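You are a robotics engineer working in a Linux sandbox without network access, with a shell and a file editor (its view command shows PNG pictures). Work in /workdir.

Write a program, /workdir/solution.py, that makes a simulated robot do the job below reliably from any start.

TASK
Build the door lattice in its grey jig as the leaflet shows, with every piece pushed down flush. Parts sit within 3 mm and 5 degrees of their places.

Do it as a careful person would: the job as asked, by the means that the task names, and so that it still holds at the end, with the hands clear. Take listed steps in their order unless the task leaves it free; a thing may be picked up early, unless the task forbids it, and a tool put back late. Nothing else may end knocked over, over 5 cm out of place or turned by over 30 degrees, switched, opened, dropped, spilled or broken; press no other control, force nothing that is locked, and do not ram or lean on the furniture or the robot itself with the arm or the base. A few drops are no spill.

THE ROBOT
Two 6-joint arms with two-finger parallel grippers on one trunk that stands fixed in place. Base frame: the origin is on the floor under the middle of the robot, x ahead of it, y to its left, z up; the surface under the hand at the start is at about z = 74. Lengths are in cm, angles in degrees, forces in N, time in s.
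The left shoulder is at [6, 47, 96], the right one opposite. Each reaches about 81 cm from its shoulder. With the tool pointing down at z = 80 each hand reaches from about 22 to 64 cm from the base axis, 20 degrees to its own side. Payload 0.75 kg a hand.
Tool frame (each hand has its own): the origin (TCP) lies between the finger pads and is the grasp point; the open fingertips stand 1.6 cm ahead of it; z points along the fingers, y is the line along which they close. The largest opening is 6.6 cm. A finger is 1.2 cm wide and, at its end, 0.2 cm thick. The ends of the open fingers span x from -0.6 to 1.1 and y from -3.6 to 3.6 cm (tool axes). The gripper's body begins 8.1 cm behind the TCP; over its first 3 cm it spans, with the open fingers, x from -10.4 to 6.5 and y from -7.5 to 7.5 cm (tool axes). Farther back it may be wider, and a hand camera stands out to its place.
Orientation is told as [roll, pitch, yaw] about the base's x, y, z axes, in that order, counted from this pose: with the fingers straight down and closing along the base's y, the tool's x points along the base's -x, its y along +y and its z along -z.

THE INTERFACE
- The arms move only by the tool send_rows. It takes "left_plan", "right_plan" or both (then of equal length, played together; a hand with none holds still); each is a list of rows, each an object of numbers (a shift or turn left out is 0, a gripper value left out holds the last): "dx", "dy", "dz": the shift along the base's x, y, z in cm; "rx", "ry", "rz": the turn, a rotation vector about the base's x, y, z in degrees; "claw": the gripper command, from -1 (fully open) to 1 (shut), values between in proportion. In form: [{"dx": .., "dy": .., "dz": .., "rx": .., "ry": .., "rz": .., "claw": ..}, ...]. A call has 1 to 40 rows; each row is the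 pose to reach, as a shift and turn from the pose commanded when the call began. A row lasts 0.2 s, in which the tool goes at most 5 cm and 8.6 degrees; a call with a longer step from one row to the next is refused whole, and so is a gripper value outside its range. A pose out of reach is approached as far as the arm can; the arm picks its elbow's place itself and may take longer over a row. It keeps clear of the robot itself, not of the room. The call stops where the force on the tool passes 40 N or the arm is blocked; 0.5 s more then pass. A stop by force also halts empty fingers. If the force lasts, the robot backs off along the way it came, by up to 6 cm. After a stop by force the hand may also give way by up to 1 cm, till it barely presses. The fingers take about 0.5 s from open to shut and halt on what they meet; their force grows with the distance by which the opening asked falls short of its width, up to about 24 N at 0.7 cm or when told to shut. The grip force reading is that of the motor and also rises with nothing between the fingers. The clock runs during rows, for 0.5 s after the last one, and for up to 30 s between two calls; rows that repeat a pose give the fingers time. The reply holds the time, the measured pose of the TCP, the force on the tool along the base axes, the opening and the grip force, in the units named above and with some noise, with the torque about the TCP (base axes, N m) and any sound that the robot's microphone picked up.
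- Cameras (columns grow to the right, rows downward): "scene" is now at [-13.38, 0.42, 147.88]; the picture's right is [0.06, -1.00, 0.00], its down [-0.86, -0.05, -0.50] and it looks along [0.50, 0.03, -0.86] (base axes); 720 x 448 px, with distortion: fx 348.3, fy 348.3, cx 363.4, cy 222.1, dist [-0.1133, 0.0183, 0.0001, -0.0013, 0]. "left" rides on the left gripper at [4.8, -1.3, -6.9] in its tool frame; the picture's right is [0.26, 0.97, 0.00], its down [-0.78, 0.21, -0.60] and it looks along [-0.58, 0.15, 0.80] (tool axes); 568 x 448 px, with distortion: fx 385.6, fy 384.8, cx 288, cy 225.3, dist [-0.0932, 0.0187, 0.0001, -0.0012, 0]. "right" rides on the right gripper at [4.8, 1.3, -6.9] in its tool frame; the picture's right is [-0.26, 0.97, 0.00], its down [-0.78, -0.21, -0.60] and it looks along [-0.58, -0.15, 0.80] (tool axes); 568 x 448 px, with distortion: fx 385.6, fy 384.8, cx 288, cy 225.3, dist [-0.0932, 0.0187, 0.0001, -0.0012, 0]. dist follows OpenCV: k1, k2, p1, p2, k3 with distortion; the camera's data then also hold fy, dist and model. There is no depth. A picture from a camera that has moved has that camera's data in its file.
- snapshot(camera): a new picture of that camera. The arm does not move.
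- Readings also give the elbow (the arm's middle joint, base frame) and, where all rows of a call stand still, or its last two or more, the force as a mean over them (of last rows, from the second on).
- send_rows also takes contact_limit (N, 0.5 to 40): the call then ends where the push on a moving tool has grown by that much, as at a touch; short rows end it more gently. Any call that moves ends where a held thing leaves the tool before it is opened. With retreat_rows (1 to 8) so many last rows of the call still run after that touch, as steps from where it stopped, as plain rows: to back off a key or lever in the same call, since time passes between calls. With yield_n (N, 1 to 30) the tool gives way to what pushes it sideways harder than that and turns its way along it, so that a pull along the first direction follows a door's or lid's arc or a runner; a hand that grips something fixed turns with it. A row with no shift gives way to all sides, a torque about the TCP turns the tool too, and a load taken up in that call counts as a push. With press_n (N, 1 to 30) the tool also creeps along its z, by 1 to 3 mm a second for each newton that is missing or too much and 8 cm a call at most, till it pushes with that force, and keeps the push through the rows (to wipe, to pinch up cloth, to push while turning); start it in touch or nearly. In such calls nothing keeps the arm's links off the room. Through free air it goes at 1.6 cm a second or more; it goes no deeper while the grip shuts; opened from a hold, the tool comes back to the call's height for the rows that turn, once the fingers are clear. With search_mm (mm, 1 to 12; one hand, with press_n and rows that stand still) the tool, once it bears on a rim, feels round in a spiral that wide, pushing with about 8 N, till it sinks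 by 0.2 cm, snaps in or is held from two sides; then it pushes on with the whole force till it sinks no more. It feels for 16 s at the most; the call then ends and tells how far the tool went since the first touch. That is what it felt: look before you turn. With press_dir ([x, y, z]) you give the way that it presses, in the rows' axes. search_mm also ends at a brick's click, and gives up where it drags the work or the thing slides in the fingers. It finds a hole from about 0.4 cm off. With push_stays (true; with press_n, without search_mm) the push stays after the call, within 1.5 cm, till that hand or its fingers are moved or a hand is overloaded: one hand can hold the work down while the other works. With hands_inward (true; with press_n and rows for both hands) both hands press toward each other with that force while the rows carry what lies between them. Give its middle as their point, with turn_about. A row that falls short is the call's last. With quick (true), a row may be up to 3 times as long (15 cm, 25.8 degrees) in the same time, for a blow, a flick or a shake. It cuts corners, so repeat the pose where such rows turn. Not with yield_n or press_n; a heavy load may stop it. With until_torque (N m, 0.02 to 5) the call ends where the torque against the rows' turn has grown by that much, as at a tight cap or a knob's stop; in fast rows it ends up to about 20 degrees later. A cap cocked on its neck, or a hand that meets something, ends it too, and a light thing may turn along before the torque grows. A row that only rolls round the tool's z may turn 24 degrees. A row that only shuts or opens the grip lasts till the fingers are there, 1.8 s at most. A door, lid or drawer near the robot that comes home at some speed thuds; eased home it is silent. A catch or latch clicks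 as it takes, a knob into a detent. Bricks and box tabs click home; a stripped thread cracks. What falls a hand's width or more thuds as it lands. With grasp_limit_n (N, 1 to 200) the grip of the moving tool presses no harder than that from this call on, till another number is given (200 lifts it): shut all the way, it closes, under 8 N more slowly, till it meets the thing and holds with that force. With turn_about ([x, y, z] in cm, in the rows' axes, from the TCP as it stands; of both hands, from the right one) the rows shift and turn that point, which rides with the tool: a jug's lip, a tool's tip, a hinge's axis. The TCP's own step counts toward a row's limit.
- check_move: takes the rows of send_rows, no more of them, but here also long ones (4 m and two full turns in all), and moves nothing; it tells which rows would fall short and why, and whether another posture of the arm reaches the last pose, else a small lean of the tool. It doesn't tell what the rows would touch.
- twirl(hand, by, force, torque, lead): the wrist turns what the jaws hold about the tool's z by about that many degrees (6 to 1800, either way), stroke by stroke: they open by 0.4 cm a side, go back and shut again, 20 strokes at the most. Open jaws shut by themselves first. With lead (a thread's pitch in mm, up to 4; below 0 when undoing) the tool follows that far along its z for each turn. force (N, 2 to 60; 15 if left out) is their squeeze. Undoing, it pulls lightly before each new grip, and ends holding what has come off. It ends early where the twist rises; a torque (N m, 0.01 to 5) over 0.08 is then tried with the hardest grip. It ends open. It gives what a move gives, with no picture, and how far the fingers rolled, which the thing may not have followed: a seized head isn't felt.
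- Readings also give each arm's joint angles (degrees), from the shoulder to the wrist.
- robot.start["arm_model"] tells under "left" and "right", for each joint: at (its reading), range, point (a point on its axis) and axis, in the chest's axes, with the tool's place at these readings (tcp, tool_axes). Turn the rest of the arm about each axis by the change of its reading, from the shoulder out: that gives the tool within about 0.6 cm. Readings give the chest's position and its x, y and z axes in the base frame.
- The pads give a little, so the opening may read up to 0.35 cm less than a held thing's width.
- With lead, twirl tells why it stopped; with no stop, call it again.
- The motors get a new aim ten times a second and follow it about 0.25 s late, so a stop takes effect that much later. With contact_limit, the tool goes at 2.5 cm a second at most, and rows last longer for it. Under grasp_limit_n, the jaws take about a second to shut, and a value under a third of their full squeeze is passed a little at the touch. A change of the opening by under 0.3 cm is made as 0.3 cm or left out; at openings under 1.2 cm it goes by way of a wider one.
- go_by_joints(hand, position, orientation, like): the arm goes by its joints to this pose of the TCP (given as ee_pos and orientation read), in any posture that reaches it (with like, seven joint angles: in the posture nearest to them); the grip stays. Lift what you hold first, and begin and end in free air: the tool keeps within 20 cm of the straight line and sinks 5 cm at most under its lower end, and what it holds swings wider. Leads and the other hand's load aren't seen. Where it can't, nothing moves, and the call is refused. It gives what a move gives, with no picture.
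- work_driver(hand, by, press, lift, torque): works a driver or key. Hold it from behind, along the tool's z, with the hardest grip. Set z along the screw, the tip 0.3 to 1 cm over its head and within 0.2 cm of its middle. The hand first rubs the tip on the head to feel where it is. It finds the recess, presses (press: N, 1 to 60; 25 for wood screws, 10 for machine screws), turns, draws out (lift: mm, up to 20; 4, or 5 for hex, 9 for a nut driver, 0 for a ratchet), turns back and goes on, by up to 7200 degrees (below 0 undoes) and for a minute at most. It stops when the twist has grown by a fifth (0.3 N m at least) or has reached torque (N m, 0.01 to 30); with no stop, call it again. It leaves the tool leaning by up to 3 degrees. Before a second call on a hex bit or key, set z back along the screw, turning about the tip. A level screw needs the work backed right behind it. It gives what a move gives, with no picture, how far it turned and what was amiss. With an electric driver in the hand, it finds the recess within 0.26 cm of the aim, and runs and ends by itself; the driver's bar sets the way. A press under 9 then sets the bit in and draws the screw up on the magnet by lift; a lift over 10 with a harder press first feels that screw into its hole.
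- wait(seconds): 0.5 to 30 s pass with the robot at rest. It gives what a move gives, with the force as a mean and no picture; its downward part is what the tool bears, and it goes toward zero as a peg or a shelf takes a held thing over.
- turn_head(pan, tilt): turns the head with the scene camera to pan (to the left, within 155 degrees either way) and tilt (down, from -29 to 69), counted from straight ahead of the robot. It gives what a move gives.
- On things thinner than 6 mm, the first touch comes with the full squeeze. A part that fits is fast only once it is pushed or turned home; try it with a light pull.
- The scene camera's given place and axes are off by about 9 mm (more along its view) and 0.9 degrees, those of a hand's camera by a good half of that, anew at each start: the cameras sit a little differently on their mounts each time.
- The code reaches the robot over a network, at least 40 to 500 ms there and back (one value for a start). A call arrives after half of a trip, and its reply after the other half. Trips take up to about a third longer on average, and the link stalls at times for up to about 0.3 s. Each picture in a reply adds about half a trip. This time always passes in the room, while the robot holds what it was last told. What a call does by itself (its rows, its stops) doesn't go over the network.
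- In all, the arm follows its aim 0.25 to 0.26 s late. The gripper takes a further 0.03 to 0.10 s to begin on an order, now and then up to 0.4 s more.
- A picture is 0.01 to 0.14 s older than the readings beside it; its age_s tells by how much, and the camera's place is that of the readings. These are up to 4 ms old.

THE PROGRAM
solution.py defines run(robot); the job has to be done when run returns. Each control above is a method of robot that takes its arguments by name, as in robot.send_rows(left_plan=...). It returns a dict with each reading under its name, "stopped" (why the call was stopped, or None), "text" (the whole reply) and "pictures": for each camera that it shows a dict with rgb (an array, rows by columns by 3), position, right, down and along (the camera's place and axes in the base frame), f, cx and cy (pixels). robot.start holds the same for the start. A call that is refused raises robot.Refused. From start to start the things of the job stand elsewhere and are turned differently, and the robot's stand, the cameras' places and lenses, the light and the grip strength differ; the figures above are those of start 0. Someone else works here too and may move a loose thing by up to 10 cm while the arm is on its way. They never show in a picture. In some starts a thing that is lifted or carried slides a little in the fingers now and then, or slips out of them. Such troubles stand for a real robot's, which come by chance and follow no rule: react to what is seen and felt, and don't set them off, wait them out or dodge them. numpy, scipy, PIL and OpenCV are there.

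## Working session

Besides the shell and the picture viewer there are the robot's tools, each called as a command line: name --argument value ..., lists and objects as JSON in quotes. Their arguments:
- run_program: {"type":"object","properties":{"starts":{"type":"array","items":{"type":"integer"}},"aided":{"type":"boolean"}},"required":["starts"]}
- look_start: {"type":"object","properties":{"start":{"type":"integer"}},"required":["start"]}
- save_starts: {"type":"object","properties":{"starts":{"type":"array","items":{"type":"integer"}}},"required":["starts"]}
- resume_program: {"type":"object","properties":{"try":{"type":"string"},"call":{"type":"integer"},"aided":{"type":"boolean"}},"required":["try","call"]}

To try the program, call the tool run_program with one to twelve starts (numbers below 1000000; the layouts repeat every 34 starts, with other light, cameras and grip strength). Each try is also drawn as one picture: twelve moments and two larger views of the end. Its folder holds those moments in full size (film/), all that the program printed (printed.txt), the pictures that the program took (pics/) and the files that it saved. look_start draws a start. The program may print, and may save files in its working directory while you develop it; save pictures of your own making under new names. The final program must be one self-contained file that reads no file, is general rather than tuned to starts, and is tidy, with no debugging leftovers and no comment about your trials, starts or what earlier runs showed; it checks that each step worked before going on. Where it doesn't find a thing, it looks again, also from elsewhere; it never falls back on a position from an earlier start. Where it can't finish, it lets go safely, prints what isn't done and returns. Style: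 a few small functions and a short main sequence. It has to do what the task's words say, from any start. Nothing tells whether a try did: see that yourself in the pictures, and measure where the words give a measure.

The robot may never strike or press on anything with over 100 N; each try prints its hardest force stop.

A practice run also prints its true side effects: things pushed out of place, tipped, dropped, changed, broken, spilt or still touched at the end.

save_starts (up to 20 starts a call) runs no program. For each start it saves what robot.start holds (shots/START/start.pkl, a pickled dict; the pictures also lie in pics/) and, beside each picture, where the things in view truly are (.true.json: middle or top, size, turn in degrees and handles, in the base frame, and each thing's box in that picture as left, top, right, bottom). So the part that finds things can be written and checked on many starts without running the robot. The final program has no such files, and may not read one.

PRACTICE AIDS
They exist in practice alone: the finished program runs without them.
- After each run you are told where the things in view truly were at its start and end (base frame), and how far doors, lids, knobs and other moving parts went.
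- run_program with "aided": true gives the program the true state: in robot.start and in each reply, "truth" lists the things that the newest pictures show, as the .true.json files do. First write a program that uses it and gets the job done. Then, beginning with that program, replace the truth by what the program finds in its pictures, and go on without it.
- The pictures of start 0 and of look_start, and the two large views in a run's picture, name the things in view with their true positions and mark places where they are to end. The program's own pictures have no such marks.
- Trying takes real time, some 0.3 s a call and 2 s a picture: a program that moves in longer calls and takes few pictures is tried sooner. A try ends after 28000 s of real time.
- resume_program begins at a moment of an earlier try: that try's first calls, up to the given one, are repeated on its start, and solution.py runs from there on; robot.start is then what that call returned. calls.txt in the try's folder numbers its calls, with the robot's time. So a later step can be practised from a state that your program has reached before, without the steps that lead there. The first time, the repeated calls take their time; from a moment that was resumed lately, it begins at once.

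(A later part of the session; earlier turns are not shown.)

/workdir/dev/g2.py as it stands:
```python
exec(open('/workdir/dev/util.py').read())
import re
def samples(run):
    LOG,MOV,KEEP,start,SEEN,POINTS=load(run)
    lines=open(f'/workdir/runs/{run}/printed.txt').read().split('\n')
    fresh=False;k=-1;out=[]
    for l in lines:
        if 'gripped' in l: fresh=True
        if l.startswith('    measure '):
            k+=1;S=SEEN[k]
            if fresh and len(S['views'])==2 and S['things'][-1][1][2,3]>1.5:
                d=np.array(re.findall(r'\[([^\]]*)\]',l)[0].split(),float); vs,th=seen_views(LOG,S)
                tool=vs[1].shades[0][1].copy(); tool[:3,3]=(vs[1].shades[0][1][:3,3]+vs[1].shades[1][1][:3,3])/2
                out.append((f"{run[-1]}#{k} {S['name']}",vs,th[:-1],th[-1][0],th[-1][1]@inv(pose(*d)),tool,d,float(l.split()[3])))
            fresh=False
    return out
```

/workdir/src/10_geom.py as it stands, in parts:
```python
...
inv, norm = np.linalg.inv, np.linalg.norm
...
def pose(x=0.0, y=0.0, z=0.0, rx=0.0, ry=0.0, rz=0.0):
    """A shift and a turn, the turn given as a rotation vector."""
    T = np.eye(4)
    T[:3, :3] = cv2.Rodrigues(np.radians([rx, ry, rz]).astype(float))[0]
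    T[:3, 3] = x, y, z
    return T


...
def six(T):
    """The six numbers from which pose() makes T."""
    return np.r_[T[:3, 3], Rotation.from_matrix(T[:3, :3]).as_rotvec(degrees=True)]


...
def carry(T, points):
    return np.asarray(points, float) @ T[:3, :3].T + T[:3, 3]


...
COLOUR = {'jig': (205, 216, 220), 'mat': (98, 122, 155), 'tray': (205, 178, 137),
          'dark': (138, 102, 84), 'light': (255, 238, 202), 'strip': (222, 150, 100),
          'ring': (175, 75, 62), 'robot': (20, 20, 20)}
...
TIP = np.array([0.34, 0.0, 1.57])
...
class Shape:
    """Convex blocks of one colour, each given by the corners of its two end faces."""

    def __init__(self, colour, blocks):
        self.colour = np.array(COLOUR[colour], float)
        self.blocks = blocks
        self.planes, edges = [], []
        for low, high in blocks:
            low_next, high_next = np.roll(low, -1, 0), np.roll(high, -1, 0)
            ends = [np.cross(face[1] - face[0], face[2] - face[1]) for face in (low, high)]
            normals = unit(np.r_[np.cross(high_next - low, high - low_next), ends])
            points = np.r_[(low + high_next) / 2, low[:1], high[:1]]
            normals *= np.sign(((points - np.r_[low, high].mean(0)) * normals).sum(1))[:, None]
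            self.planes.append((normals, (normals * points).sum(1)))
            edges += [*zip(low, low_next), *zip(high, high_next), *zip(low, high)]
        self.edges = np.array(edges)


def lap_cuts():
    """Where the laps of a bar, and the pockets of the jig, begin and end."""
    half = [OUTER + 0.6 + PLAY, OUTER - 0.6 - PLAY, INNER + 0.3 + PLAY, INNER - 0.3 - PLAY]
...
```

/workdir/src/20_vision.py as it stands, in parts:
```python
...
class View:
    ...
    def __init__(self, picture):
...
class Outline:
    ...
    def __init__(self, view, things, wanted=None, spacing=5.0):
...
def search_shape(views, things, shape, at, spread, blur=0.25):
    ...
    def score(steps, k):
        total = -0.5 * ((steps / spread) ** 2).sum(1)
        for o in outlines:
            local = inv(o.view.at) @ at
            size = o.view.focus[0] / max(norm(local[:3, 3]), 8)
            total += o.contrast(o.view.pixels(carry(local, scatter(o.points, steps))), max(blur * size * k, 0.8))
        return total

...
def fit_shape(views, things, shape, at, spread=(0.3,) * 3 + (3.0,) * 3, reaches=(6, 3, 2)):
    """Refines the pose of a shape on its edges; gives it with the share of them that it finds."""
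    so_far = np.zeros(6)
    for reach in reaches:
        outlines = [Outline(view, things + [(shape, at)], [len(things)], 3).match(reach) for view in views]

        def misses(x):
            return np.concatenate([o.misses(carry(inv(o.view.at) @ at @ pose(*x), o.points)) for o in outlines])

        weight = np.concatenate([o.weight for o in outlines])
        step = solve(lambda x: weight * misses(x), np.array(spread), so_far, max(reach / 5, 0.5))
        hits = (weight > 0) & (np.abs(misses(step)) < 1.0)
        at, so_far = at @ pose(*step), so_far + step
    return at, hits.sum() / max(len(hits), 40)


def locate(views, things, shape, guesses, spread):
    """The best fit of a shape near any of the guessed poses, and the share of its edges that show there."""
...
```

```bash
cd /workdir && python3 - <<'E'
s=open('/workdir/src/20_vision.py').read()
s=s.replace("total = -0.5 * ((steps / spread) ** 2).sum(1)\n        for o in","total = -((steps / spread) ** 2).sum(1)\n        for o in")
s=s.replace("np.array(spread), so_far, max(reach / 5, 0.5))","np.array(spread) / 3, so_far, max(reach / 5, 0.5))")
open('/workdir/src/20_vision.py','w').write(s)
s=open('/workdir/src/10_geom.py').read()
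s=s.replace("""    def __init__(self, colour, blocks):
        self.colour = np.array(COLOUR[colour], float)
""","""    def __init__(self, kind, blocks):
        self.kind, self.colour = kind, np.array(COLOUR[kind], float)
""")
s=s.replace("""        self.edges = np.array(edges)
""","""        self.edges = np.array(edges)

    def moved(self, T):
        return Shape(self.kind, [carry(T, block) for block in self.blocks])
""")
open('/workdir/src/10_geom.py','w').write(s)
E
cat > dev/g3.py <<'E'
exec(open('/workdir/dev/g2.py').read())
def moved(shape,T):
    s=Shape('jig',[carry(T,b) for b in shape.blocks]); s.colour=shape.colour; return s
SP=np.array([.3,.05,.3,.2,3,.2])
for run in sys.argv[1:]:
    seen=set()
    for name,vs,th,shape,guess,tool,d,sh in samples(run):
        key=(name.split(' ',1)[1],round(guess[0,3]/5))
        if key in seen: continue
        seen.add(key)
        pad=tool@pose(*TIP)@pose(z=-.5); out=[]
        for P in (pose(),pose(.2,0,-.3,0,5,0),pose(-.3,0,-.2,0,-6,0)):
            s=moved(shape,P@inv(pad)@guess)
            F,share=locate(vs,th,s,[pad],SP); out.append((share,six(inv(pad)@F@P)))
        e=[np.abs(o[1]-out[0][1])*[1,1,1,.02,.1,.1] for o in out[1:]]
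        print(name,sh,'->',round(out[0][0],2),out[0][1],*[f'| {o[0]:.2f} {x.max():.2f}' for o,x in zip(out[1:],e)])
E
(python3 dev/g3.py 032_start3 032_start0 032_start1 > tmp/a1.txt &  python3 dev/g3.py 032_start4 032_start2 032_start7 > tmp/a3.txt; wait); cat tmp/a1.txt tmp/a3.txt | sed 's/  */ /g;s/\[ /[/g;s/0\././g'
```

```text
3#1 bar 1 .73 -> .8 [-.07 -.02 -.02 -.16 .08 -.06] | .79 .00 | .80 .00
3#3 bar 1 .87 -> .86 [-.31 -.13 .27 .02 -1.65 -.41] | .87 .02 | .88 .01
3#6 bar 2 .88 -> .9 [-.03 -.02 .02 -.09 .27 -.08] | .90 .00 | .90 .00
3#8 bar 2 .58 -> .7 [-.12 .04 .04 .1 -.63 .09] | .71 .01 | .71 .00
3#14 bar 3 .62 -> .74 [-.07 .03 -.04 -.13 -.17 -.12] | .74 .00 | .72 .01
3#20 bar 4 .59 -> .61 [-.08 -.07 -.12 -.14 -. .06] | .59 .01 | .60 .02
3#23 bar 5 .73 -> .64 [.13 -.04 .03 -.04 .65 .05] | .63 .01 | .65 .01
3#35 bar 6 .87 -> .85 [-.03 -.03 -.09 -.16 .47 -.13] | .85 .00 | .86 .01
3#39 bar 7 .96 -> .94 [-.06 -.01 .03 .04 .12 .03] | .95 .01 | .95 .01
3#41 bar 7 .6 -> .7 [.21 -.02 -.02 .1 -.13 -.05] | .69 .02 | .70 .04
3#49 bar 8 .74 -> .78 [.02 -.04 -.03 -.08 -.77 -.12] | .78 .00 | .79 .00
3#51 bar 8 .72 -> .68 [.12 -.03 -.08 .06 .18 -.05] | .68 .01 | .68 .00
3#55 strip 1 .84 -> .94 [-.1 -. .02 .06 -.03 .03] | .94 .01 | .94 .00
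3#62 strip 2 .75 -> .88 [-.06 -.02 .23 .02 -.94 -.12] | .87 .06 | .87 .01
3#67 strip 3 .83 -> .9 [-.1 .02 .01 .15 -.63 .08] | .90 .01 | .90 .02
3#69 strip 3 .57 -> .78 [.01 .02 -.02 .01 -.3 .03] | .79 .01 | .75 .01
3#79 strip 4 .43 -> .58 [-.01 .02 .01 .08 -.2 .06] | .53 .04 | .57 .07
3#86 strip 5 .61 -> .86 [-.07 .02 -. .15 -1.03 .04] | .86 .01 | .86 .01
3#88 strip 5 .67 -> .9 [-.14 .05 -.05 -.03 .27 .01] | .89 .01 | .87 .02
3#94 strip 6 .58 -> .58 [-.05 -.06 -.04 .04 .3 -.03] | .58 .02 | .57 .01
3#100 strip 7 .27 -> .52 [-.06 .08 -. .08 -.41 .15] | .51 .02 | .54 .00
3#111 strip 8 .38 -> .47 [.02 -.05 -.01 . -.54 -.02] | .47 .14 | .48 .17
3#119 ring 1 .9 -> .97 [.02 -.06 -.06 .01 .34 .05] | .97 .00 | .97 .00
3#126 ring 2 .93 -> .98 [-.1 -.01 .01 -.34 .18 . ] | .98 .00 | .98 .01
3#131 ring 3 .57 -> .67 [-. -.05 -.02 -.04 -.45 .08] | .68 .00 | .68 .00
3#136 ring 4 .66 -> .77 [-.02 .02 .01 -.15 -.65 .18] | .76 .00 | .77 .01
0#1 bar 1 .82 -> .89 [.02 -.02 -.05 -.12 -.14 .11] | .89 .00 | .89 .00
0#3 bar 1 .9 -> .87 [-.36 .07 .1 .08 -1.99 -.35] | .87 .08 | .85 .02
0#6 bar 2 .94 -> .93 [. -.02 -.06 -.07 .05 -.03] | .93 .00 | .92 .06
0#8 bar 2 .72 -> .77 [-.42 .01 .04 .17 -.81 -.02] | .76 .00 | .76 .01
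0#20 bar 3 .65 -> .85 [-.01 .04 -.03 -.22 -.26 -.02] | .85 .02 | .76 .10
0#23 bar 4 .58 -> .65 [.04 -.1 -.17 -.1 -.56 -.13] | .53 .10 | .65 .00
0#26 bar 5 .9 -> .82 [.09 -.04 -.15 .04 -.37 .07] | .82 .01 | .83 .01
1#1 bar 1 .84 -> .87 [-.08 -.03 -.11 -.11 .14 -.14] | .86 .00 | .88 .00
1#3 bar 1 .86 -> .77 [-.25 -.05 .27 .13 -1.88 -.44] | .77 .02 | .74 .21
1#6 bar 2 .9 -> .91 [-.05 .01 -.08 .08 .2 .06] | .91 .00 | .91 .00
1#8 bar 2 .63 -> .71 [-.18 .07 .06 .15 4.16 -.04] | .73 .01 | .66 .15
1#13 bar 3 .71 -> .84 [-.14 .01 -.04 -.07 -.28 .33] | .84 .00 | .84 .00
1#16 bar 4 .76 -> .82 [-.14 -.04 -.13 -.14 -.06 -.21] | .81 .00 | .81 .01
1#19 bar 5 .9 -> .9 [.01 -.05 -.22 .02 .43 -.05] | .90 .00 | .90 .00
4#1 bar 1 .82 -> .62 [-.07 .02 -.02 -.24 .04 .2 ] | .67 .04 | .67 .03
4#3 bar 1 .91 -> .91 [-.14 -.03 -.04 .02 -3.29 -.26] | .91 .02 | .91 .03
4#6 bar 2 .78 -> .86 [.05 .02 -.08 -.2 -.59 .02] | .86 .00 | .85 .00
4#8 bar 2 .7 -> .75 [-.02 .07 .04 .35 -.19 .29] | .75 .02 | .75 .02
4#18 bar 3 .61 -> .76 [-.06 .06 -.03 -.13 -.42 .1 ] | .77 .00 | .71 .06
4#21 bar 4 .71 -> .67 [. -.01 -.05 -.38 -.04 -.05] | .67 .00 | .66 .00
4#24 bar 5 .83 -> .84 [-.06 -.03 -.14 -.14 .28 -.02] | .83 .01 | .83 .01
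4#49 bar 6 .79 -> .8 [-. -.12 -.18 -.21 .13 -.06] | .78 .01 | .79 .01
4#56 bar 7 .81 -> .89 [.05 .02 .02 .04 -.51 -.2 ] | .88 .00 | .88 .00
4#58 bar 7 .65 -> .73 [.02 -. .03 .17 -.34 -.07] | .72 .00 | .73 .00
4#62 bar 8 .91 -> .81 [.06 .02 .19 -.24 .01 .03] | .81 .00 | .82 .00
4#66 bar 8 .84 -> .8 [.07 .02 -.01 .13 -.24 .13] | .66 .08 | .80 .00
4#70 strip 1 .73 -> .94 [-.19 . .04 .01 -.48 -.02] | .93 .01 | .94 .00
4#77 strip 2 .87 -> .93 [-.04 -.03 -.03 .17 -1.85 -.02] | .93 .01 | .92 .01
4#82 strip 3 .93 -> .96 [.01 -.02 .04 . -.19 -.01] | .93 .02 | .95 .02
4#84 strip 3 .6 -> .77 [-.02 -.01 -.04 -.09 -.19 .06] | .78 .05 | .77 .00
4#92 strip 4 .54 -> .62 [.01 -.01 -.02 .13 -.25 -.01] | .63 .04 | .64 .03
4#99 strip 5 .79 -> .89 [.08 -.03 .04 .05 -.2 .02] | .88 .02 | .89 .00
4#101 strip 5 .52 -> .86 [-.07 .02 -.07 -.01 .45 .03] | .85 .01 | .85 .01
4#110 strip 6 .36 -> .61 [-.11 -.07 .08 .05 -.04 .06] | .59 .05 | .25 .56
4#118 strip 7 .31 -> .52 [.01 .02 .01 .08 -.89 -.01] | .22 .66 | .52 .02
4#125 strip 8 .37 -> .56 [.04 -.01 -.1 -.02 .24 -.08] | .55 .17 | .53 .25
4#133 ring 1 .89 -> .96 [-.06 -.05 -.01 .03 -.32 -.12] | .96 .00 | .96 .00
4#139 ring 2 .85 -> .87 [-.09 . -.03 .59 -.12 -.13] | .87 .01 | .86 .00
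4#144 ring 3 .83 -> .92 [-.25 -.03 -.01 .13 -.22 .09] | .93 .00 | .92 .00
4#149 ring 4 .73 -> .88 [-.01 -.03 .49 -.01 -.24 -.05] | .88 .00 | .88 .00
2#1 bar 1 .79 -> .76 [-.06 .02 .06 -.28 -.03 -.15] | .75 .00 | .76 .00
2#3 bar 1 .77 -> .77 [-.1 -.03 -.11 . -4.71 -.31] | .77 .01 | .77 .03
2#6 bar 2 .82 -> .93 [-.05 .02 -.09 -.15 .1 -.11] | .92 .00 | .92 .00
2#8 bar 2 .65 -> .72 [-.18 .02 -. .18 -.9 -.02] | .72 .00 | .72 .01
7#1 bar 1 .68 -> .55 [.01 -.07 -.1 -.19 .02 .07] | .56 .01 | .55 .00
7#3 bar 1 .89 -> .83 [-.34 -.08 -.03 .01 -4.78 -.36] | .84 .02 | .83 .04
7#6 bar 2 .78 -> .85 [.03 -.06 -.18 -.09 .85 -.19] | .84 .01 | .82 .06
7#8 bar 2 .62 -> .71 [-.08 .03 -.08 .17 -.74 .2 ] | .71 .02 | .71 .01
7#11 bar 3 .63 -> .68 [-.01 -.02 -.08 -.13 -.18 -.19] | .69 .01 | .68 .01
7#17 bar 4 .63 -> .62 [.08 -.13 -.33 .16 .21 -.14] | .63 .01 | .63 .00
7#20 bar 5 .84 -> .72 [.14 -.05 -.23 -.15 .75 -.11] | .72 .00 | .71 .01
```

```bash
cd /workdir; wc -l src/*.py; cat src/10_geom.py src/20_vision.py
```

```text
  239 src/10_geom.py
  280 src/20_vision.py
  220 src/30_arm.py
   64 src/40_survey.py
   87 src/50_holds.py
  122 src/60_bench.py
  280 src/70_moves.py
   46 src/80_main.py
 1338 total
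"""Builds the door lattice in its jig.

Lengths are in cm and angles in degrees. Poses are 4 x 4 matrices in the jig's frame: its origin
is the middle of the jig at the height of the rim, x points away from the robot and y to its left.
"""
import cv2
import numpy as np
from scipy.optimize import least_squares
from scipy.spatial.transform import Rotation

inv, norm = np.linalg.inv, np.linalg.norm


class Trouble(Exception):
    """A step did not work out."""


# ------------------------------------------------------------------------------------ poses

def pose(x=0.0, y=0.0, z=0.0, rx=0.0, ry=0.0, rz=0.0):
    """A shift and a turn, the turn given as a rotation vector."""
    T = np.eye(4)
    T[:3, :3] = cv2.Rodrigues(np.radians([rx, ry, rz]).astype(float))[0]
    T[:3, 3] = x, y, z
    return T


def frame(axes, origin):
    T = np.eye(4)
    T[:3, :3] = Rotation.from_matrix(axes).as_matrix()
    T[:3, 3] = origin
    return T


def six(T):
    """The six numbers from which pose() makes T."""
    return np.r_[T[:3, 3], Rotation.from_matrix(T[:3, :3]).as_rotvec(degrees=True)]


def change(A, B):
    """The shift and the turn from A to B, along the outer axes."""
    return np.r_[B[:3, 3] - A[:3, 3], six(B @ inv(A))[3:]]


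def changed(A, step):
    B = pose(0, 0, 0, *step[3:]) @ A
    B[:3, 3] = A[:3, 3] + step[:3]
    return B


def carry(T, points):
    return np.asarray(points, float) @ T[:3, :3].T + T[:3, 3]


def raised(T, height):
    return pose(z=height) @ T


def unit(v):
    return v / np.maximum(norm(v, axis=-1, keepdims=True), 1e-9)


def heading(v):
    return np.degrees(np.arctan2(v[1], v[0]))


# ------------------------------------------------------------------------------------ shapes

COLOUR = {'jig': (205, 216, 220), 'mat': (98, 122, 155), 'tray': (205, 178, 137),
          'dark': (138, 102, 84), 'light': (255, 238, 202), 'strip': (222, 150, 100),
          'ring': (175, 75, 62), 'robot': (20, 20, 20)}
HEIGHT = 1.6
FLOOR, TABLE, GROOVE = -0.9, -2.1, -1.8
INNER, OUTER, CELL = 3.3, 10.2, 6.6
WIDTH = {'dark': 1.2, 'light': 0.6, 'strip': 0.5, 'ring': 5.0}
LENGTH = {'dark': 23.6, 'light': 23.6, 'strip': 8.37, 'ring': 5.0}
PLAY, RING_FLATS = 0.04, 5.92
TIP = np.array([0.34, 0.0, 1.57])


def ring_of(outline, z):
    return np.c_[outline, np.full(len(outline), z)]


def oblong(x0, x1, y0, y1):
    return np.array([[x0, y0], [x1, y0], [x1, y1], [x0, y1]], float)


def prism(outline, z0, z1, turn=0):
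    return carry(pose(rz=turn), [ring_of(outline, z0), ring_of(outline, z1)])


def box(x0, x1, y0, y1, z0, z1, turn=0):
    return prism(oblong(x0, x1, y0, y1), z0, z1, turn)


class Shape:
    """Convex blocks of one colour, each given by the corners of its two end faces."""

    def __init__(self, kind, blocks):
        self.kind, self.colour = kind, np.array(COLOUR[kind], float)
        self.blocks = blocks
        self.planes, edges = [], []
        for low, high in blocks:
            low_next, high_next = np.roll(low, -1, 0), np.roll(high, -1, 0)
            ends = [np.cross(face[1] - face[0], face[2] - face[1]) for face in (low, high)]
            normals = unit(np.r_[np.cross(high_next - low, high - low_next), ends])
            points = np.r_[(low + high_next) / 2, low[:1], high[:1]]
            normals *= np.sign(((points - np.r_[low, high].mean(0)) * normals).sum(1))[:, None]
            self.planes.append((normals, (normals * points).sum(1)))
            edges += [*zip(low, low_next), *zip(high, high_next), *zip(low, high)]
        self.edges = np.array(edges)

    def moved(self, T):
        return Shape(self.kind, [carry(T, block) for block in self.blocks])


def lap_cuts():
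    """Where the laps of a bar, and the pockets of the jig, begin and end."""
    half = [OUTER + 0.6 + PLAY, OUTER - 0.6 - PLAY, INNER + 0.3 + PLAY, INNER - 0.3 - PLAY]
    return [-c for c in half] + half[::-1]


def jig_shape():
    cuts = lap_cuts()
    blocks = [box(-13.2, 13.2, -13.2, 13.2, TABLE, FLOOR)]
    for turn in (0, 90, 180, 270):
        blocks += [box(11.86, 13.2, -13.2, 13.2, TABLE, 0, turn),
                   box(cuts[7], 13.2, cuts[7], 13.2, TABLE, 0, turn)]
        blocks += [box(10.88, 12, cuts[i], cuts[i + 1], FLOOR, 0, turn) for i in (1, 3, 5)]
    return Shape('jig', blocks)


def lap_level(laps_up):
    return (-HEIGHT / 2, 0) if laps_up else (0, HEIGHT / 2)


def bar_shape(kind, laps_up):
    w, end = WIDTH[kind] / 2, LENGTH[kind] / 2
    cuts = [-end, *lap_cuts(), end]
    return Shape(kind, [box(-end, end, -w, w, *lap_level(laps_up))] +
                 [box(cuts[i], cuts[i + 1], -w, w, -HEIGHT / 2, HEIGHT / 2) for i in range(0, 10, 2)])


def strip_shape(laps_up):
    w, end = WIDTH['strip'] / 2, LENGTH['strip'] / 2
    half = [[w + PLAY, -w], [end - w, -w], [end, 0], [end - w, w], [w + PLAY, w]]
    return Shape('strip', [box(-1, 1, -w, w, *lap_level(laps_up))] +
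                 [prism(half, -HEIGHT / 2, HEIGHT / 2, turn) for turn in (0, 180)])


def ring_shape(out=WIDTH['ring'] / 2, wall=0.6):
    cut, hole = RING_FLATS / 2 ** 0.5 - out, out - wall
    mitre = (cut + out) / 2
    side = [[hole, -hole], [mitre, -mitre], [out, -cut], [out, cut], [mitre, mitre], [hole, hole]]
    return Shape('ring', [prism(side, -HEIGHT / 2, HEIGHT / 2, turn) for turn in (0, 90, 180, 270)])


def finger_blocks(margin=0.0):
    """The finger on the tool's +y side, as it stands when shut: its point, its middle and its root."""
    grow = margin * np.array([-1, 1, -1, 1])
    tip, neck, waist, root = (ring_of(oblong(*np.array(sides) + grow), z) for *sides, z in (
        (-0.14, 0.84, -0.01, 0.165, 1.53 + margin), (-1.3, 1.43, 0.32, 1.65, -1.5),
        (-2.0, 2.3, 0.42, 2.4, -2.6), (-3.0, 2.85, 0.55, 2.8, -4.0)))
    tip[1:3] += 0.029 * (tip - neck)[1:3]
    return [(tip, neck), (neck, waist), (waist, root), box(-3.0, 2.85, 0.55, 2.8, -8, -4.0)]


TRAYS = [(-13.2, 12.2, 16.03, 43.43), (-12.77, 9.37, -29.5, -16.47)]
BENCH = [(jig_shape(), np.eye(4)),
         (Shape('tray', [box(*tray, TABLE, -1.4) for tray in TRAYS]), np.eye(4)),
         (Shape('mat', [box(-200, 200, -200, 200, TABLE - 1, TABLE)]), np.eye(4))]
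FINGER_POINT, FINGER_SHADE = Shape('robot', finger_blocks()[:1]), Shape('robot', finger_blocks(0.06))
PALM = Shape('robot', [box(-2.7, 2.7, -7.7, 7.7, -11.3, -8), box(-3, 3, -3, 3, -23, -11),
                       box(-10.6, -3, -2.5, 2.5, -16.5, -10.3), box(2.7, 6.7, -2.5, 2.5, -9.3, -5.9)])


class Piece:
    """A piece of the lattice, where it is and where it belongs. Its x runs along it, its origin is its middle."""

    def __init__(self, name, kind, laps_up, at, lost=False):
        self.name, self.kind, self.laps_up = name, kind, laps_up
        self.at, self.lost, self.place = at, lost, None
        self.width, self.length = WIDTH[kind], LENGTH[kind]
        self.is_bar, self.is_ring = kind in ('dark', 'light'), kind == 'ring'
        self.shape = (ring_shape() if self.is_ring else
                      bar_shape(kind, laps_up) if self.is_bar else strip_shape(laps_up))
        self.turns = [pose(rz=turn) for turn in range(0, 360, 90 if self.is_ring else 180)]
        self.ends = np.array([carry(turn, (self.length / 2, 0, 0)) for turn in self.turns])
        self.core = np.concatenate([carry(turn, np.linspace((2.2, -1.6, 0), (2.2, 1.6, 0), 4) if self.is_ring else
                                          np.linspace((0.06, 0, 0), (0.47, 0, 0), 7) * self.length) for turn in self.turns])

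    def aligned(self):
        """Where it is, told with its x as near as can be to that of its place."""
        return max((self.at @ turn for turn in self.turns), key=lambda at: at[:3, 0] @ self.place[:3, 0])

    def misfit(self):
        """How far its ends stray sideways from their places, and how high each stands above its place."""
        misses = carry(self.aligned(), self.ends) - carry(self.place, self.ends)
        return norm(misses[:, :2], axis=1).max() if self.stands() else np.inf, misses[:, 2]

    def stands(self):
        return self.at[2, 2] > 0.85

    def spread(self, along, aside, up):
        """Doubts about its pose, from those about the place of its ends."""
        pitch, yaw = np.degrees([up, aside]) / (self.length / 2)
        return np.array([along, aside, up, pitch if self.is_ring else min(10 * up, 3), pitch, yaw])

    def is_flush(self, within=0.17):
        stray, heights = self.misfit()
        return stray < 0.3 and heights.max() < within

    def has_entered(self):
        """Whether it has found its joints, so that a push would send it home."""
        stray, heights = self.misfit()
        return stray < 0.25 and (heights.max() < 0.5 if self.is_bar and self.laps_up else heights.mean() < 1.45)


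def kit():
    """The bars and strips, each in its groove, and the rings, which have yet to be found."""
    z = GROOVE + HEIGHT / 2
    bars = [Piece(f'bar {i + 1}', 'dark' if i % 4 in (0, 3) else 'light', i < 4, pose(-0.5, y, z))
            for i, y in enumerate((17.5, 21.03, 24.3, 27.83, 31.62, 35.15, 38.42, 41.96))]
    strips = [Piece(f'strip {i + 1}', 'strip', i < 4, pose(-7.7 if i < 4 else 4.3, -17.6 - 3.595 * (i % 4), z))
              for i in range(8)]
    pieces = bars + strips + [Piece(f'ring {i + 1}', 'ring', True, pose(0, -35, z), lost=True) for i in range(4)]
    for piece, place in zip(pieces, leaflet()):
        piece.place = place
    return pieces


def leaflet():
    """The places in the leaflet's order: lower bars, upper bars, lower strips, upper strips, rings."""
    z, lines = FLOOR + HEIGHT / 2, (OUTER, INNER, -INNER, -OUTER)
    corners = [(x, y) for x in (CELL, -CELL) for y in (CELL, -CELL)]
    return ([pose(x, 0, z, rz=90) for x in lines] + [pose(0, y, z) for y in lines] +
            [pose(x, y, z, rz=heading((x, y)) + turn) for turn in (0, 90) for x, y in corners] +
            [pose(x, y, z, rz=45) for x, y in ((CELL, 0), (0, CELL), (0, -CELL), (-CELL, 0))])


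# ------------------------------------------------------------------------------------ seeing

UNSEEN = 0.25
HUE_BOOST = 3.0 * np.eye(3) - 2.0 / 3


class View:
    """A picture, with the pose that the robot reads for its camera and the pose found for it."""

    def __init__(self, picture):
        self.rgb = picture['rgb']
        self.image = cv2.GaussianBlur(self.rgb.astype(np.float32), (0, 0), 0.7)
        self.focus = np.array([picture['f'], picture.get('fy', picture['f'])], float)
        self.centre = np.array([picture['cx'], picture['cy']], float)
        self.dist = np.array(picture.get('dist', np.zeros(5)), float)
        self.read = frame(np.c_[picture['right'], picture['down'], picture['along']], picture['position'])
        self.at = self.read
        self.shades = []

    def pixels(self, points):
        """Pixels of points that are given in the camera's frame."""
        depth = np.maximum(points[..., 2], 1e-2)
        x, y = points[..., 0] / depth, points[..., 1] / depth
        k1, k2, p1, p2, _ = self.dist
        r2 = np.minimum(x * x + y * y, 2.5)
        radial = 1 + r2 * (k1 + k2 * r2)
        return np.stack([x * radial + 2 * p1 * x * y + p2 * (r2 + 2 * x * x),
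                         y * radial + 2 * p2 * x * y + p1 * (r2 + 2 * y * y)], -1) * self.focus + self.centre

    def rays(self, step):
        """The rays (x, y, 1) of every so many pixels."""
        uv = np.stack(np.meshgrid(*(np.arange(0.0, size, step) for size in self.rgb.shape[1::-1])), -1)
        matrix = np.r_[np.c_[np.diag(self.focus), self.centre], [[0, 0, 1]]]
        return cv2.convertPointsToHomogeneous(cv2.undistortPoints(uv.reshape(-1, 1, 2), matrix, self.dist))[:, 0]

    def from_above(self, xs, ys, z):
        """The picture as it falls on a level grid; black where the camera does not see it."""
        x, y = np.meshgrid(xs, ys, indexing='ij')
        uv = self.pixels(carry(inv(self.at), np.stack([x, y, np.full_like(x, z)], -1))).astype(np.float32)
        return cv2.remap(self.image, uv, None, cv2.INTER_LINEAR)


def lookup(image, uv):
    return cv2.remap(image, uv.astype(np.float32), None, cv2.INTER_LINEAR, borderMode=cv2.BORDER_REPLICATE)


def cast(things, camera, rays):
    """For rays (x, y, 1) in the camera's frame: the depth, the expected colour and the thing they meet."""
    depth, colour, owner = np.full(len(rays), 1e4), np.zeros((len(rays), 3)), np.full(len(rays), -1)
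    for index, (shape, at) in enumerate(things):
        local = inv(camera) @ at
        eye = inv(local)[:3, 3]
        for block, (normals, offsets) in zip(shape.blocks, shape.planes):
            corners = carry(local, block).reshape(-1, 3)
            near = np.arange(len(rays) if corners[:, 2].max() > 0 else 0)
            if corners[:, 2].min() > 0.1:
                flat = corners[:, :2] / corners[:, 2:]
                (x0, y0), (x1, y1) = flat.min(0), flat.max(0)
                near = np.flatnonzero((rays[:, 0] > x0) & (rays[:, 0] < x1) & (rays[:, 1] > y0) & (rays[:, 1] < y1))
            if not len(near):
                continue
            slope = rays[near] @ local[:3, :3] @ normals.T + 1e-12
            reach = (offsets - normals @ eye) / slope
            entry = np.where(slope < 0, reach, -1e9)
            enter, leave = entry.max(1), np.where(slope > 0, reach, 1e9).min(1)
            hit = (enter > 0) & (enter < leave) & (enter < depth[near])
            light = 0.5 + 0.5 * np.clip(normals @ at[2, :3], -0.5, 1)
            depth[near[hit]], owner[near[hit]] = enter[hit], index
            colour[near[hit]] = shape.colour * light[entry.argmax(1)[hit], None]
    return depth, colour, owner


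def edge_points(view, shape, at, spacing):
    """Points along the edges of a shape that fall inside the picture, and the edges' directions."""
    local = inv(view.at) @ at
    start, run = shape.edges[:, 0], shape.edges[:, 1] - shape.edges[:, 0]
    distance = np.maximum(norm(carry(local, start + run / 2), axis=1), 8)
    counts = np.clip(np.round(norm(run, axis=1) / distance * view.focus[0] / spacing), 1, 150).astype(int)
    counts[norm(run, axis=1) > 80] = 0
    edge = np.repeat(np.arange(len(run)), counts)
    share = (np.arange(len(edge)) - np.repeat(np.cumsum(counts) - counts, counts) + 0.5) / counts[edge]
    points = start[edge] + run[edge] * share[:, None]
    seen = carry(local, points)
    uv = view.pixels(seen)
    inside = ((seen[:, 2] > 1) & (norm(seen[:, :2], axis=1) < 1.4 * seen[:, 2]) &
              (uv > 4).all(1) & (uv < np.array(view.rgb.shape[1::-1]) - 5).all(1))
    return points[inside], seen[inside], unit(run[edge[inside]]) @ local[:3, :3].T


class Outline:
    """The points on the edges of things that should show in a view, and the colour step across each."""

    def __init__(self, view, things, wanted=None, spacing=5.0):
        wanted = range(len(things)) if wanted is None else wanted
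        parts = [edge_points(view, *things[i], spacing) for i in wanted]
        owner = np.repeat(wanted, [len(part[0]) for part in parts])
        points, seen, along = (np.concatenate(column) for column in zip(*parts))
        across = np.cross(unit(seen), along)
        side = unit(across) * norm(seen, axis=1, keepdims=True) / view.focus[0]
        rays = np.concatenate([seen + step * side for step in (-2, -0.05, 0.05, 2)])
        depth, colour, met = cast(things + view.shades, view.at, rays / rays[:, 2:])
        depth, colour, met = depth.reshape(4, -1), colour.reshape(4, -1, 3), met.reshape(4, -1)
        front = np.where(depth[1] < depth[2], met[1], met[2])
        good = ((np.abs(np.minimum(depth[1], depth[2]) - seen[:, 2]) < 0.04) & (front == owner) &
                (met < len(things)).all(0) & (norm(across, axis=1) > 0.15) &
                (norm(colour[2] - colour[1], axis=1) > 25) &
                (norm(colour[0] - colour[1], axis=1) + norm(colour[3] - colour[2], axis=1) < 1))
        self.view, self.owner, self.points = view, owner[good], points[good]
        self.step = unit((colour[2] - colour[1])[good] @ HUE_BOOST) @ HUE_BOOST
        self.uv = view.pixels(seen[good])
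        tangent = unit(view.pixels(seen[good] + 0.01 * along[good]) - self.uv)
        normal = tangent[:, ::-1] * [1, -1]
        self.normal = normal * np.sign(((view.pixels(seen[good] + side[good]) - self.uv) * normal).sum(1))[:, None]
        self.world = np.zeros_like(self.points)
        for i in wanted:
            self.world[self.owner == i] = carry(things[i][1], self.points[self.owner == i])

    def match(self, reach):
        """Looks across each point, up to reach pixels, for the expected colour step."""
        self.found, self.weight = self.uv, np.zeros(len(self.uv))
        if not len(self.uv):
            return self
        offsets = np.arange(-reach - 1, reach + 1.01, 0.5)
        line = self.uv[:, None] + offsets[:, None] * self.normal[:, None]
        tangent = (self.normal[:, ::-1] * [1, -1])[:, None]
        profile = sum(lookup(self.view.image, line + k * tangent) for k in (-1, 0, 1)) / 3
        rise = ((profile[:, 2:] - profile[:, :-2]) * self.step[:, None]).sum(2)
        offsets = offsets[1:-1]
        best = (rise * np.exp(-0.5 * (offsets / (reach + 0.5)) ** 2))[:, 1:-1].argmax(1) + 1
        before, peak, after = (rise[np.arange(len(rise)), best + k] for k in (-1, 0, 1))
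        fine = 0.5 * (before - after) / np.minimum(before - 2 * peak + after, -1e-6)
        self.found = self.uv + (offsets[best] + 0.5 * np.clip(fine, -1, 1))[:, None] * self.normal
        self.weight = np.where((peak > 6) & (np.abs(fine) < 1), np.minimum(peak / 25, 1), 0)
        return self

    def misses(self, seen):
        """By how many pixels points in the camera's frame miss the edges that were found."""
        return ((self.view.pixels(seen) - self.found) * self.normal).sum(1)

    def hits(self):
        return (self.weight > 0) & (np.abs(((self.uv - self.found) * self.normal).sum(1)) < 1.0)

    def contrast(self, uv, blur):
        """How well the picture bears out the colour steps, for many sets of pixels at once."""
        image = cv2.GaussianBlur(self.view.image, (0, 0), blur)
        gap = 1.2 * blur * self.normal
        rise = ((lookup(image, uv + gap) - lookup(image, uv - gap)) * self.step).sum(-1)
        return np.tanh(rise / 50).sum(-1)


def scatter(points, steps):
    """Copies of the points, each copy moved by one row of steps."""
    turns = Rotation.from_rotvec(steps[:, 3:], degrees=True).as_matrix()
    return points @ turns.transpose(0, 2, 1) + steps[:, None, :3]


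def evolve(score, spread, rounds=6, crowd=1500):
    """The step of six numbers that scores best, by random search in a narrowing cloud."""
    random = np.random.default_rng(0)
    spread = np.array(spread, float)
    steps = random.normal(size=(crowd, 6)) * spread
    steps[0] = 0
    for k in range(rounds):
        elite = steps[np.argsort(-score(steps, 0.7 ** k))[:crowd // 40]]
        steps = np.r_[elite, np.repeat(elite, 19, 0) + random.normal(size=(19 * len(elite), 6)) * spread * 0.3 * 0.62 ** k]
    return elite[0]


def search_camera(view, things, spread, blur=6.0):
    """Moves the view's camera, from far off, to where the things fit the picture best."""
    outline = Outline(view, things, spacing=18)
    seen = carry(inv(view.at), outline.world)
    step = evolve(lambda steps, k: outline.contrast(view.pixels(scatter(seen, steps)), max(blur * k, 1)), spread)
    view.at = view.at @ inv(pose(*step))


def solve(residuals, spread, so_far, scale):
    """Robust Gauss-Newton steps, with each unknown held near -so_far by its spread."""
    x = np.zeros(len(spread))
    r = residuals(x)
    J = np.stack([(residuals(x + 1e-3 * e) - r) / 1e-3 for e in np.eye(len(x))], 1)
    hold = (0.5 / spread) ** 2
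    for _ in range(8):
        weight = 1 / (1 + ((r + J @ x) / scale) ** 2)
        x = -np.linalg.solve(J.T @ (J * weight[:, None]) + np.diag(hold), J.T @ (weight * r) + hold * so_far)
    return x


def fit_camera(view, things, spread=(0.1,) * 3 + (0.2,) * 3, reaches=(4, 2)):
    """Refines the view's camera on the edges of the things; gives the share of them that it finds."""
    so_far = np.zeros(6)
    for reach in reaches:
        outline = Outline(view, things).match(reach)
        seen = carry(inv(view.at), outline.world)
        step = solve(lambda x: outline.weight * outline.misses(carry(pose(*x), seen)),
                     np.array(spread), so_far, max(reach / 5, 0.4))
        view.at, so_far = view.at @ inv(pose(*step)), so_far + step
    hits = (outline.weight > 0) & (np.abs(outline.misses(carry(pose(*step), seen))) < 0.7)
    return hits.sum() / max(len(hits), 100)


def search_shape(views, things, shape, at, spread, blur=0.25):
    """The pose, within about spread of the given one, at which a shape fits the pictures best."""
    outlines = [Outline(view, things + [(shape, at)], [len(things)], spacing=8) for view in views]
    outlines = [outline for outline in outlines if len(outline.uv)]

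    def score(steps, k):
        total = -((steps / spread) ** 2).sum(1)
        for o in outlines:
            local = inv(o.view.at) @ at
            size = o.view.focus[0] / max(norm(local[:3, 3]), 8)
            total += o.contrast(o.view.pixels(carry(local, scatter(o.points, steps))), max(blur * size * k, 0.8))
        return total

    return at @ pose(*evolve(score, spread))


def fit_shape(views, things, shape, at, spread=(0.3,) * 3 + (3.0,) * 3, reaches=(6, 3, 2)):
    """Refines the pose of a shape on its edges; gives it with the share of them that it finds."""
    so_far = np.zeros(6)
    for reach in reaches:
        outlines = [Outline(view, things + [(shape, at)], [len(things)], 3).match(reach) for view in views]

        def misses(x):
            return np.concatenate([o.misses(carry(inv(o.view.at) @ at @ pose(*x), o.points)) for o in outlines])

        weight = np.concatenate([o.weight for o in outlines])
        step = solve(lambda x: weight * misses(x), np.array(spread) / 3, so_far, max(reach / 5, 0.5))
        hits = (weight > 0) & (np.abs(misses(step)) < 1.0)
        at, so_far = at @ pose(*step), so_far + step
    return at, hits.sum() / max(len(hits), 40)


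def locate(views, things, shape, guesses, spread):
    """The best fit of a shape near any of the guessed poses, and the share of its edges that show there."""
    fits = []
    for at in guesses:
        for scale in (1, 0.4) if max(spread[:3]) > 0.45 else (1,):
            at = search_shape(views, things, shape, at, scale * np.array(spread), 0.6 * scale * max(spread[:3]))
        fits.append(fit_shape(views, things, shape, at, spread, (3, 2, 2)))
    return max(fits, key=lambda fit: fit[1])


def tints(colours):
    """Colours as a brightness and two hues, in units that just tell the things here apart."""
    r, g, b = np.moveaxis(np.log(colours + 8), -1, 0)
    return np.stack([(r + g + b) / 1.5, (r - g) / 0.1, (g - b) / 0.1], -1)


def evidence(view, things, kind):
    """A map at half size of where a view shows the colour of a kind of piece, though no known thing has it there."""
    def unlike(colour):
        return np.min([norm(seen - tints(np.multiply(colour, light)), axis=2) for light in (0.3, 0.5, 0.75, 1)], 0)

    rays, seen = view.rays(2), tints(view.image[::2, ::2])
    depth, expected, owner = cast(things + view.shades, view.at, rays)
    x, y, _ = carry(view.at, rays * depth[:, None]).T
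    on_mat = (x > -33) & (x < (35 if kind == 'ring' else 14.5)) & (y > -59) & (y < 44)
    known, expected = ((owner < len(things)) & on_mat).reshape(seen.shape[:2]), tints(expected).reshape(seen.shape)
    seen -= np.median((seen - expected)[known], 0) if known.any() else 0
    rivals = [norm(seen - np.roll(expected, (i, j), (0, 1)), axis=2) for i in (-1, 0, 1) for j in (-1, 0, 1)]
    rivals.append(unlike(COLOUR['strip' if kind == 'ring' else 'ring']))
    found = np.clip(np.min(rivals, 0) - unlike(COLOUR[kind]), 0, 1).astype(np.float32)
    return np.where(known, cv2.morphologyEx(found, cv2.MORPH_OPEN, np.ones((2, 2))), np.float32(UNSEEN))


def search_colour(views, maps, points, at, spread):
    """The pose, within about spread of the given one, at which most of the points fall on evidence; and their share."""
    def score(steps, k):
        total = -0.003 * ((steps / spread) ** 2).sum(1)
        for view, found in zip(views, maps):
            uv = view.pixels(carry(inv(view.at) @ at, scatter(points, steps))).astype(np.float32) / 2
            blurred = cv2.GaussianBlur(found, (0, 0), max(5 * k, 1.5))
            total += cv2.remap(blurred, uv, None, cv2.INTER_LINEAR, borderValue=UNSEEN).mean(1)
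        return total / len(views)

    step = evolve(score, spread, rounds=10, crowd=16000)
    return at @ pose(*step), score(step[None], 0)[0]
```

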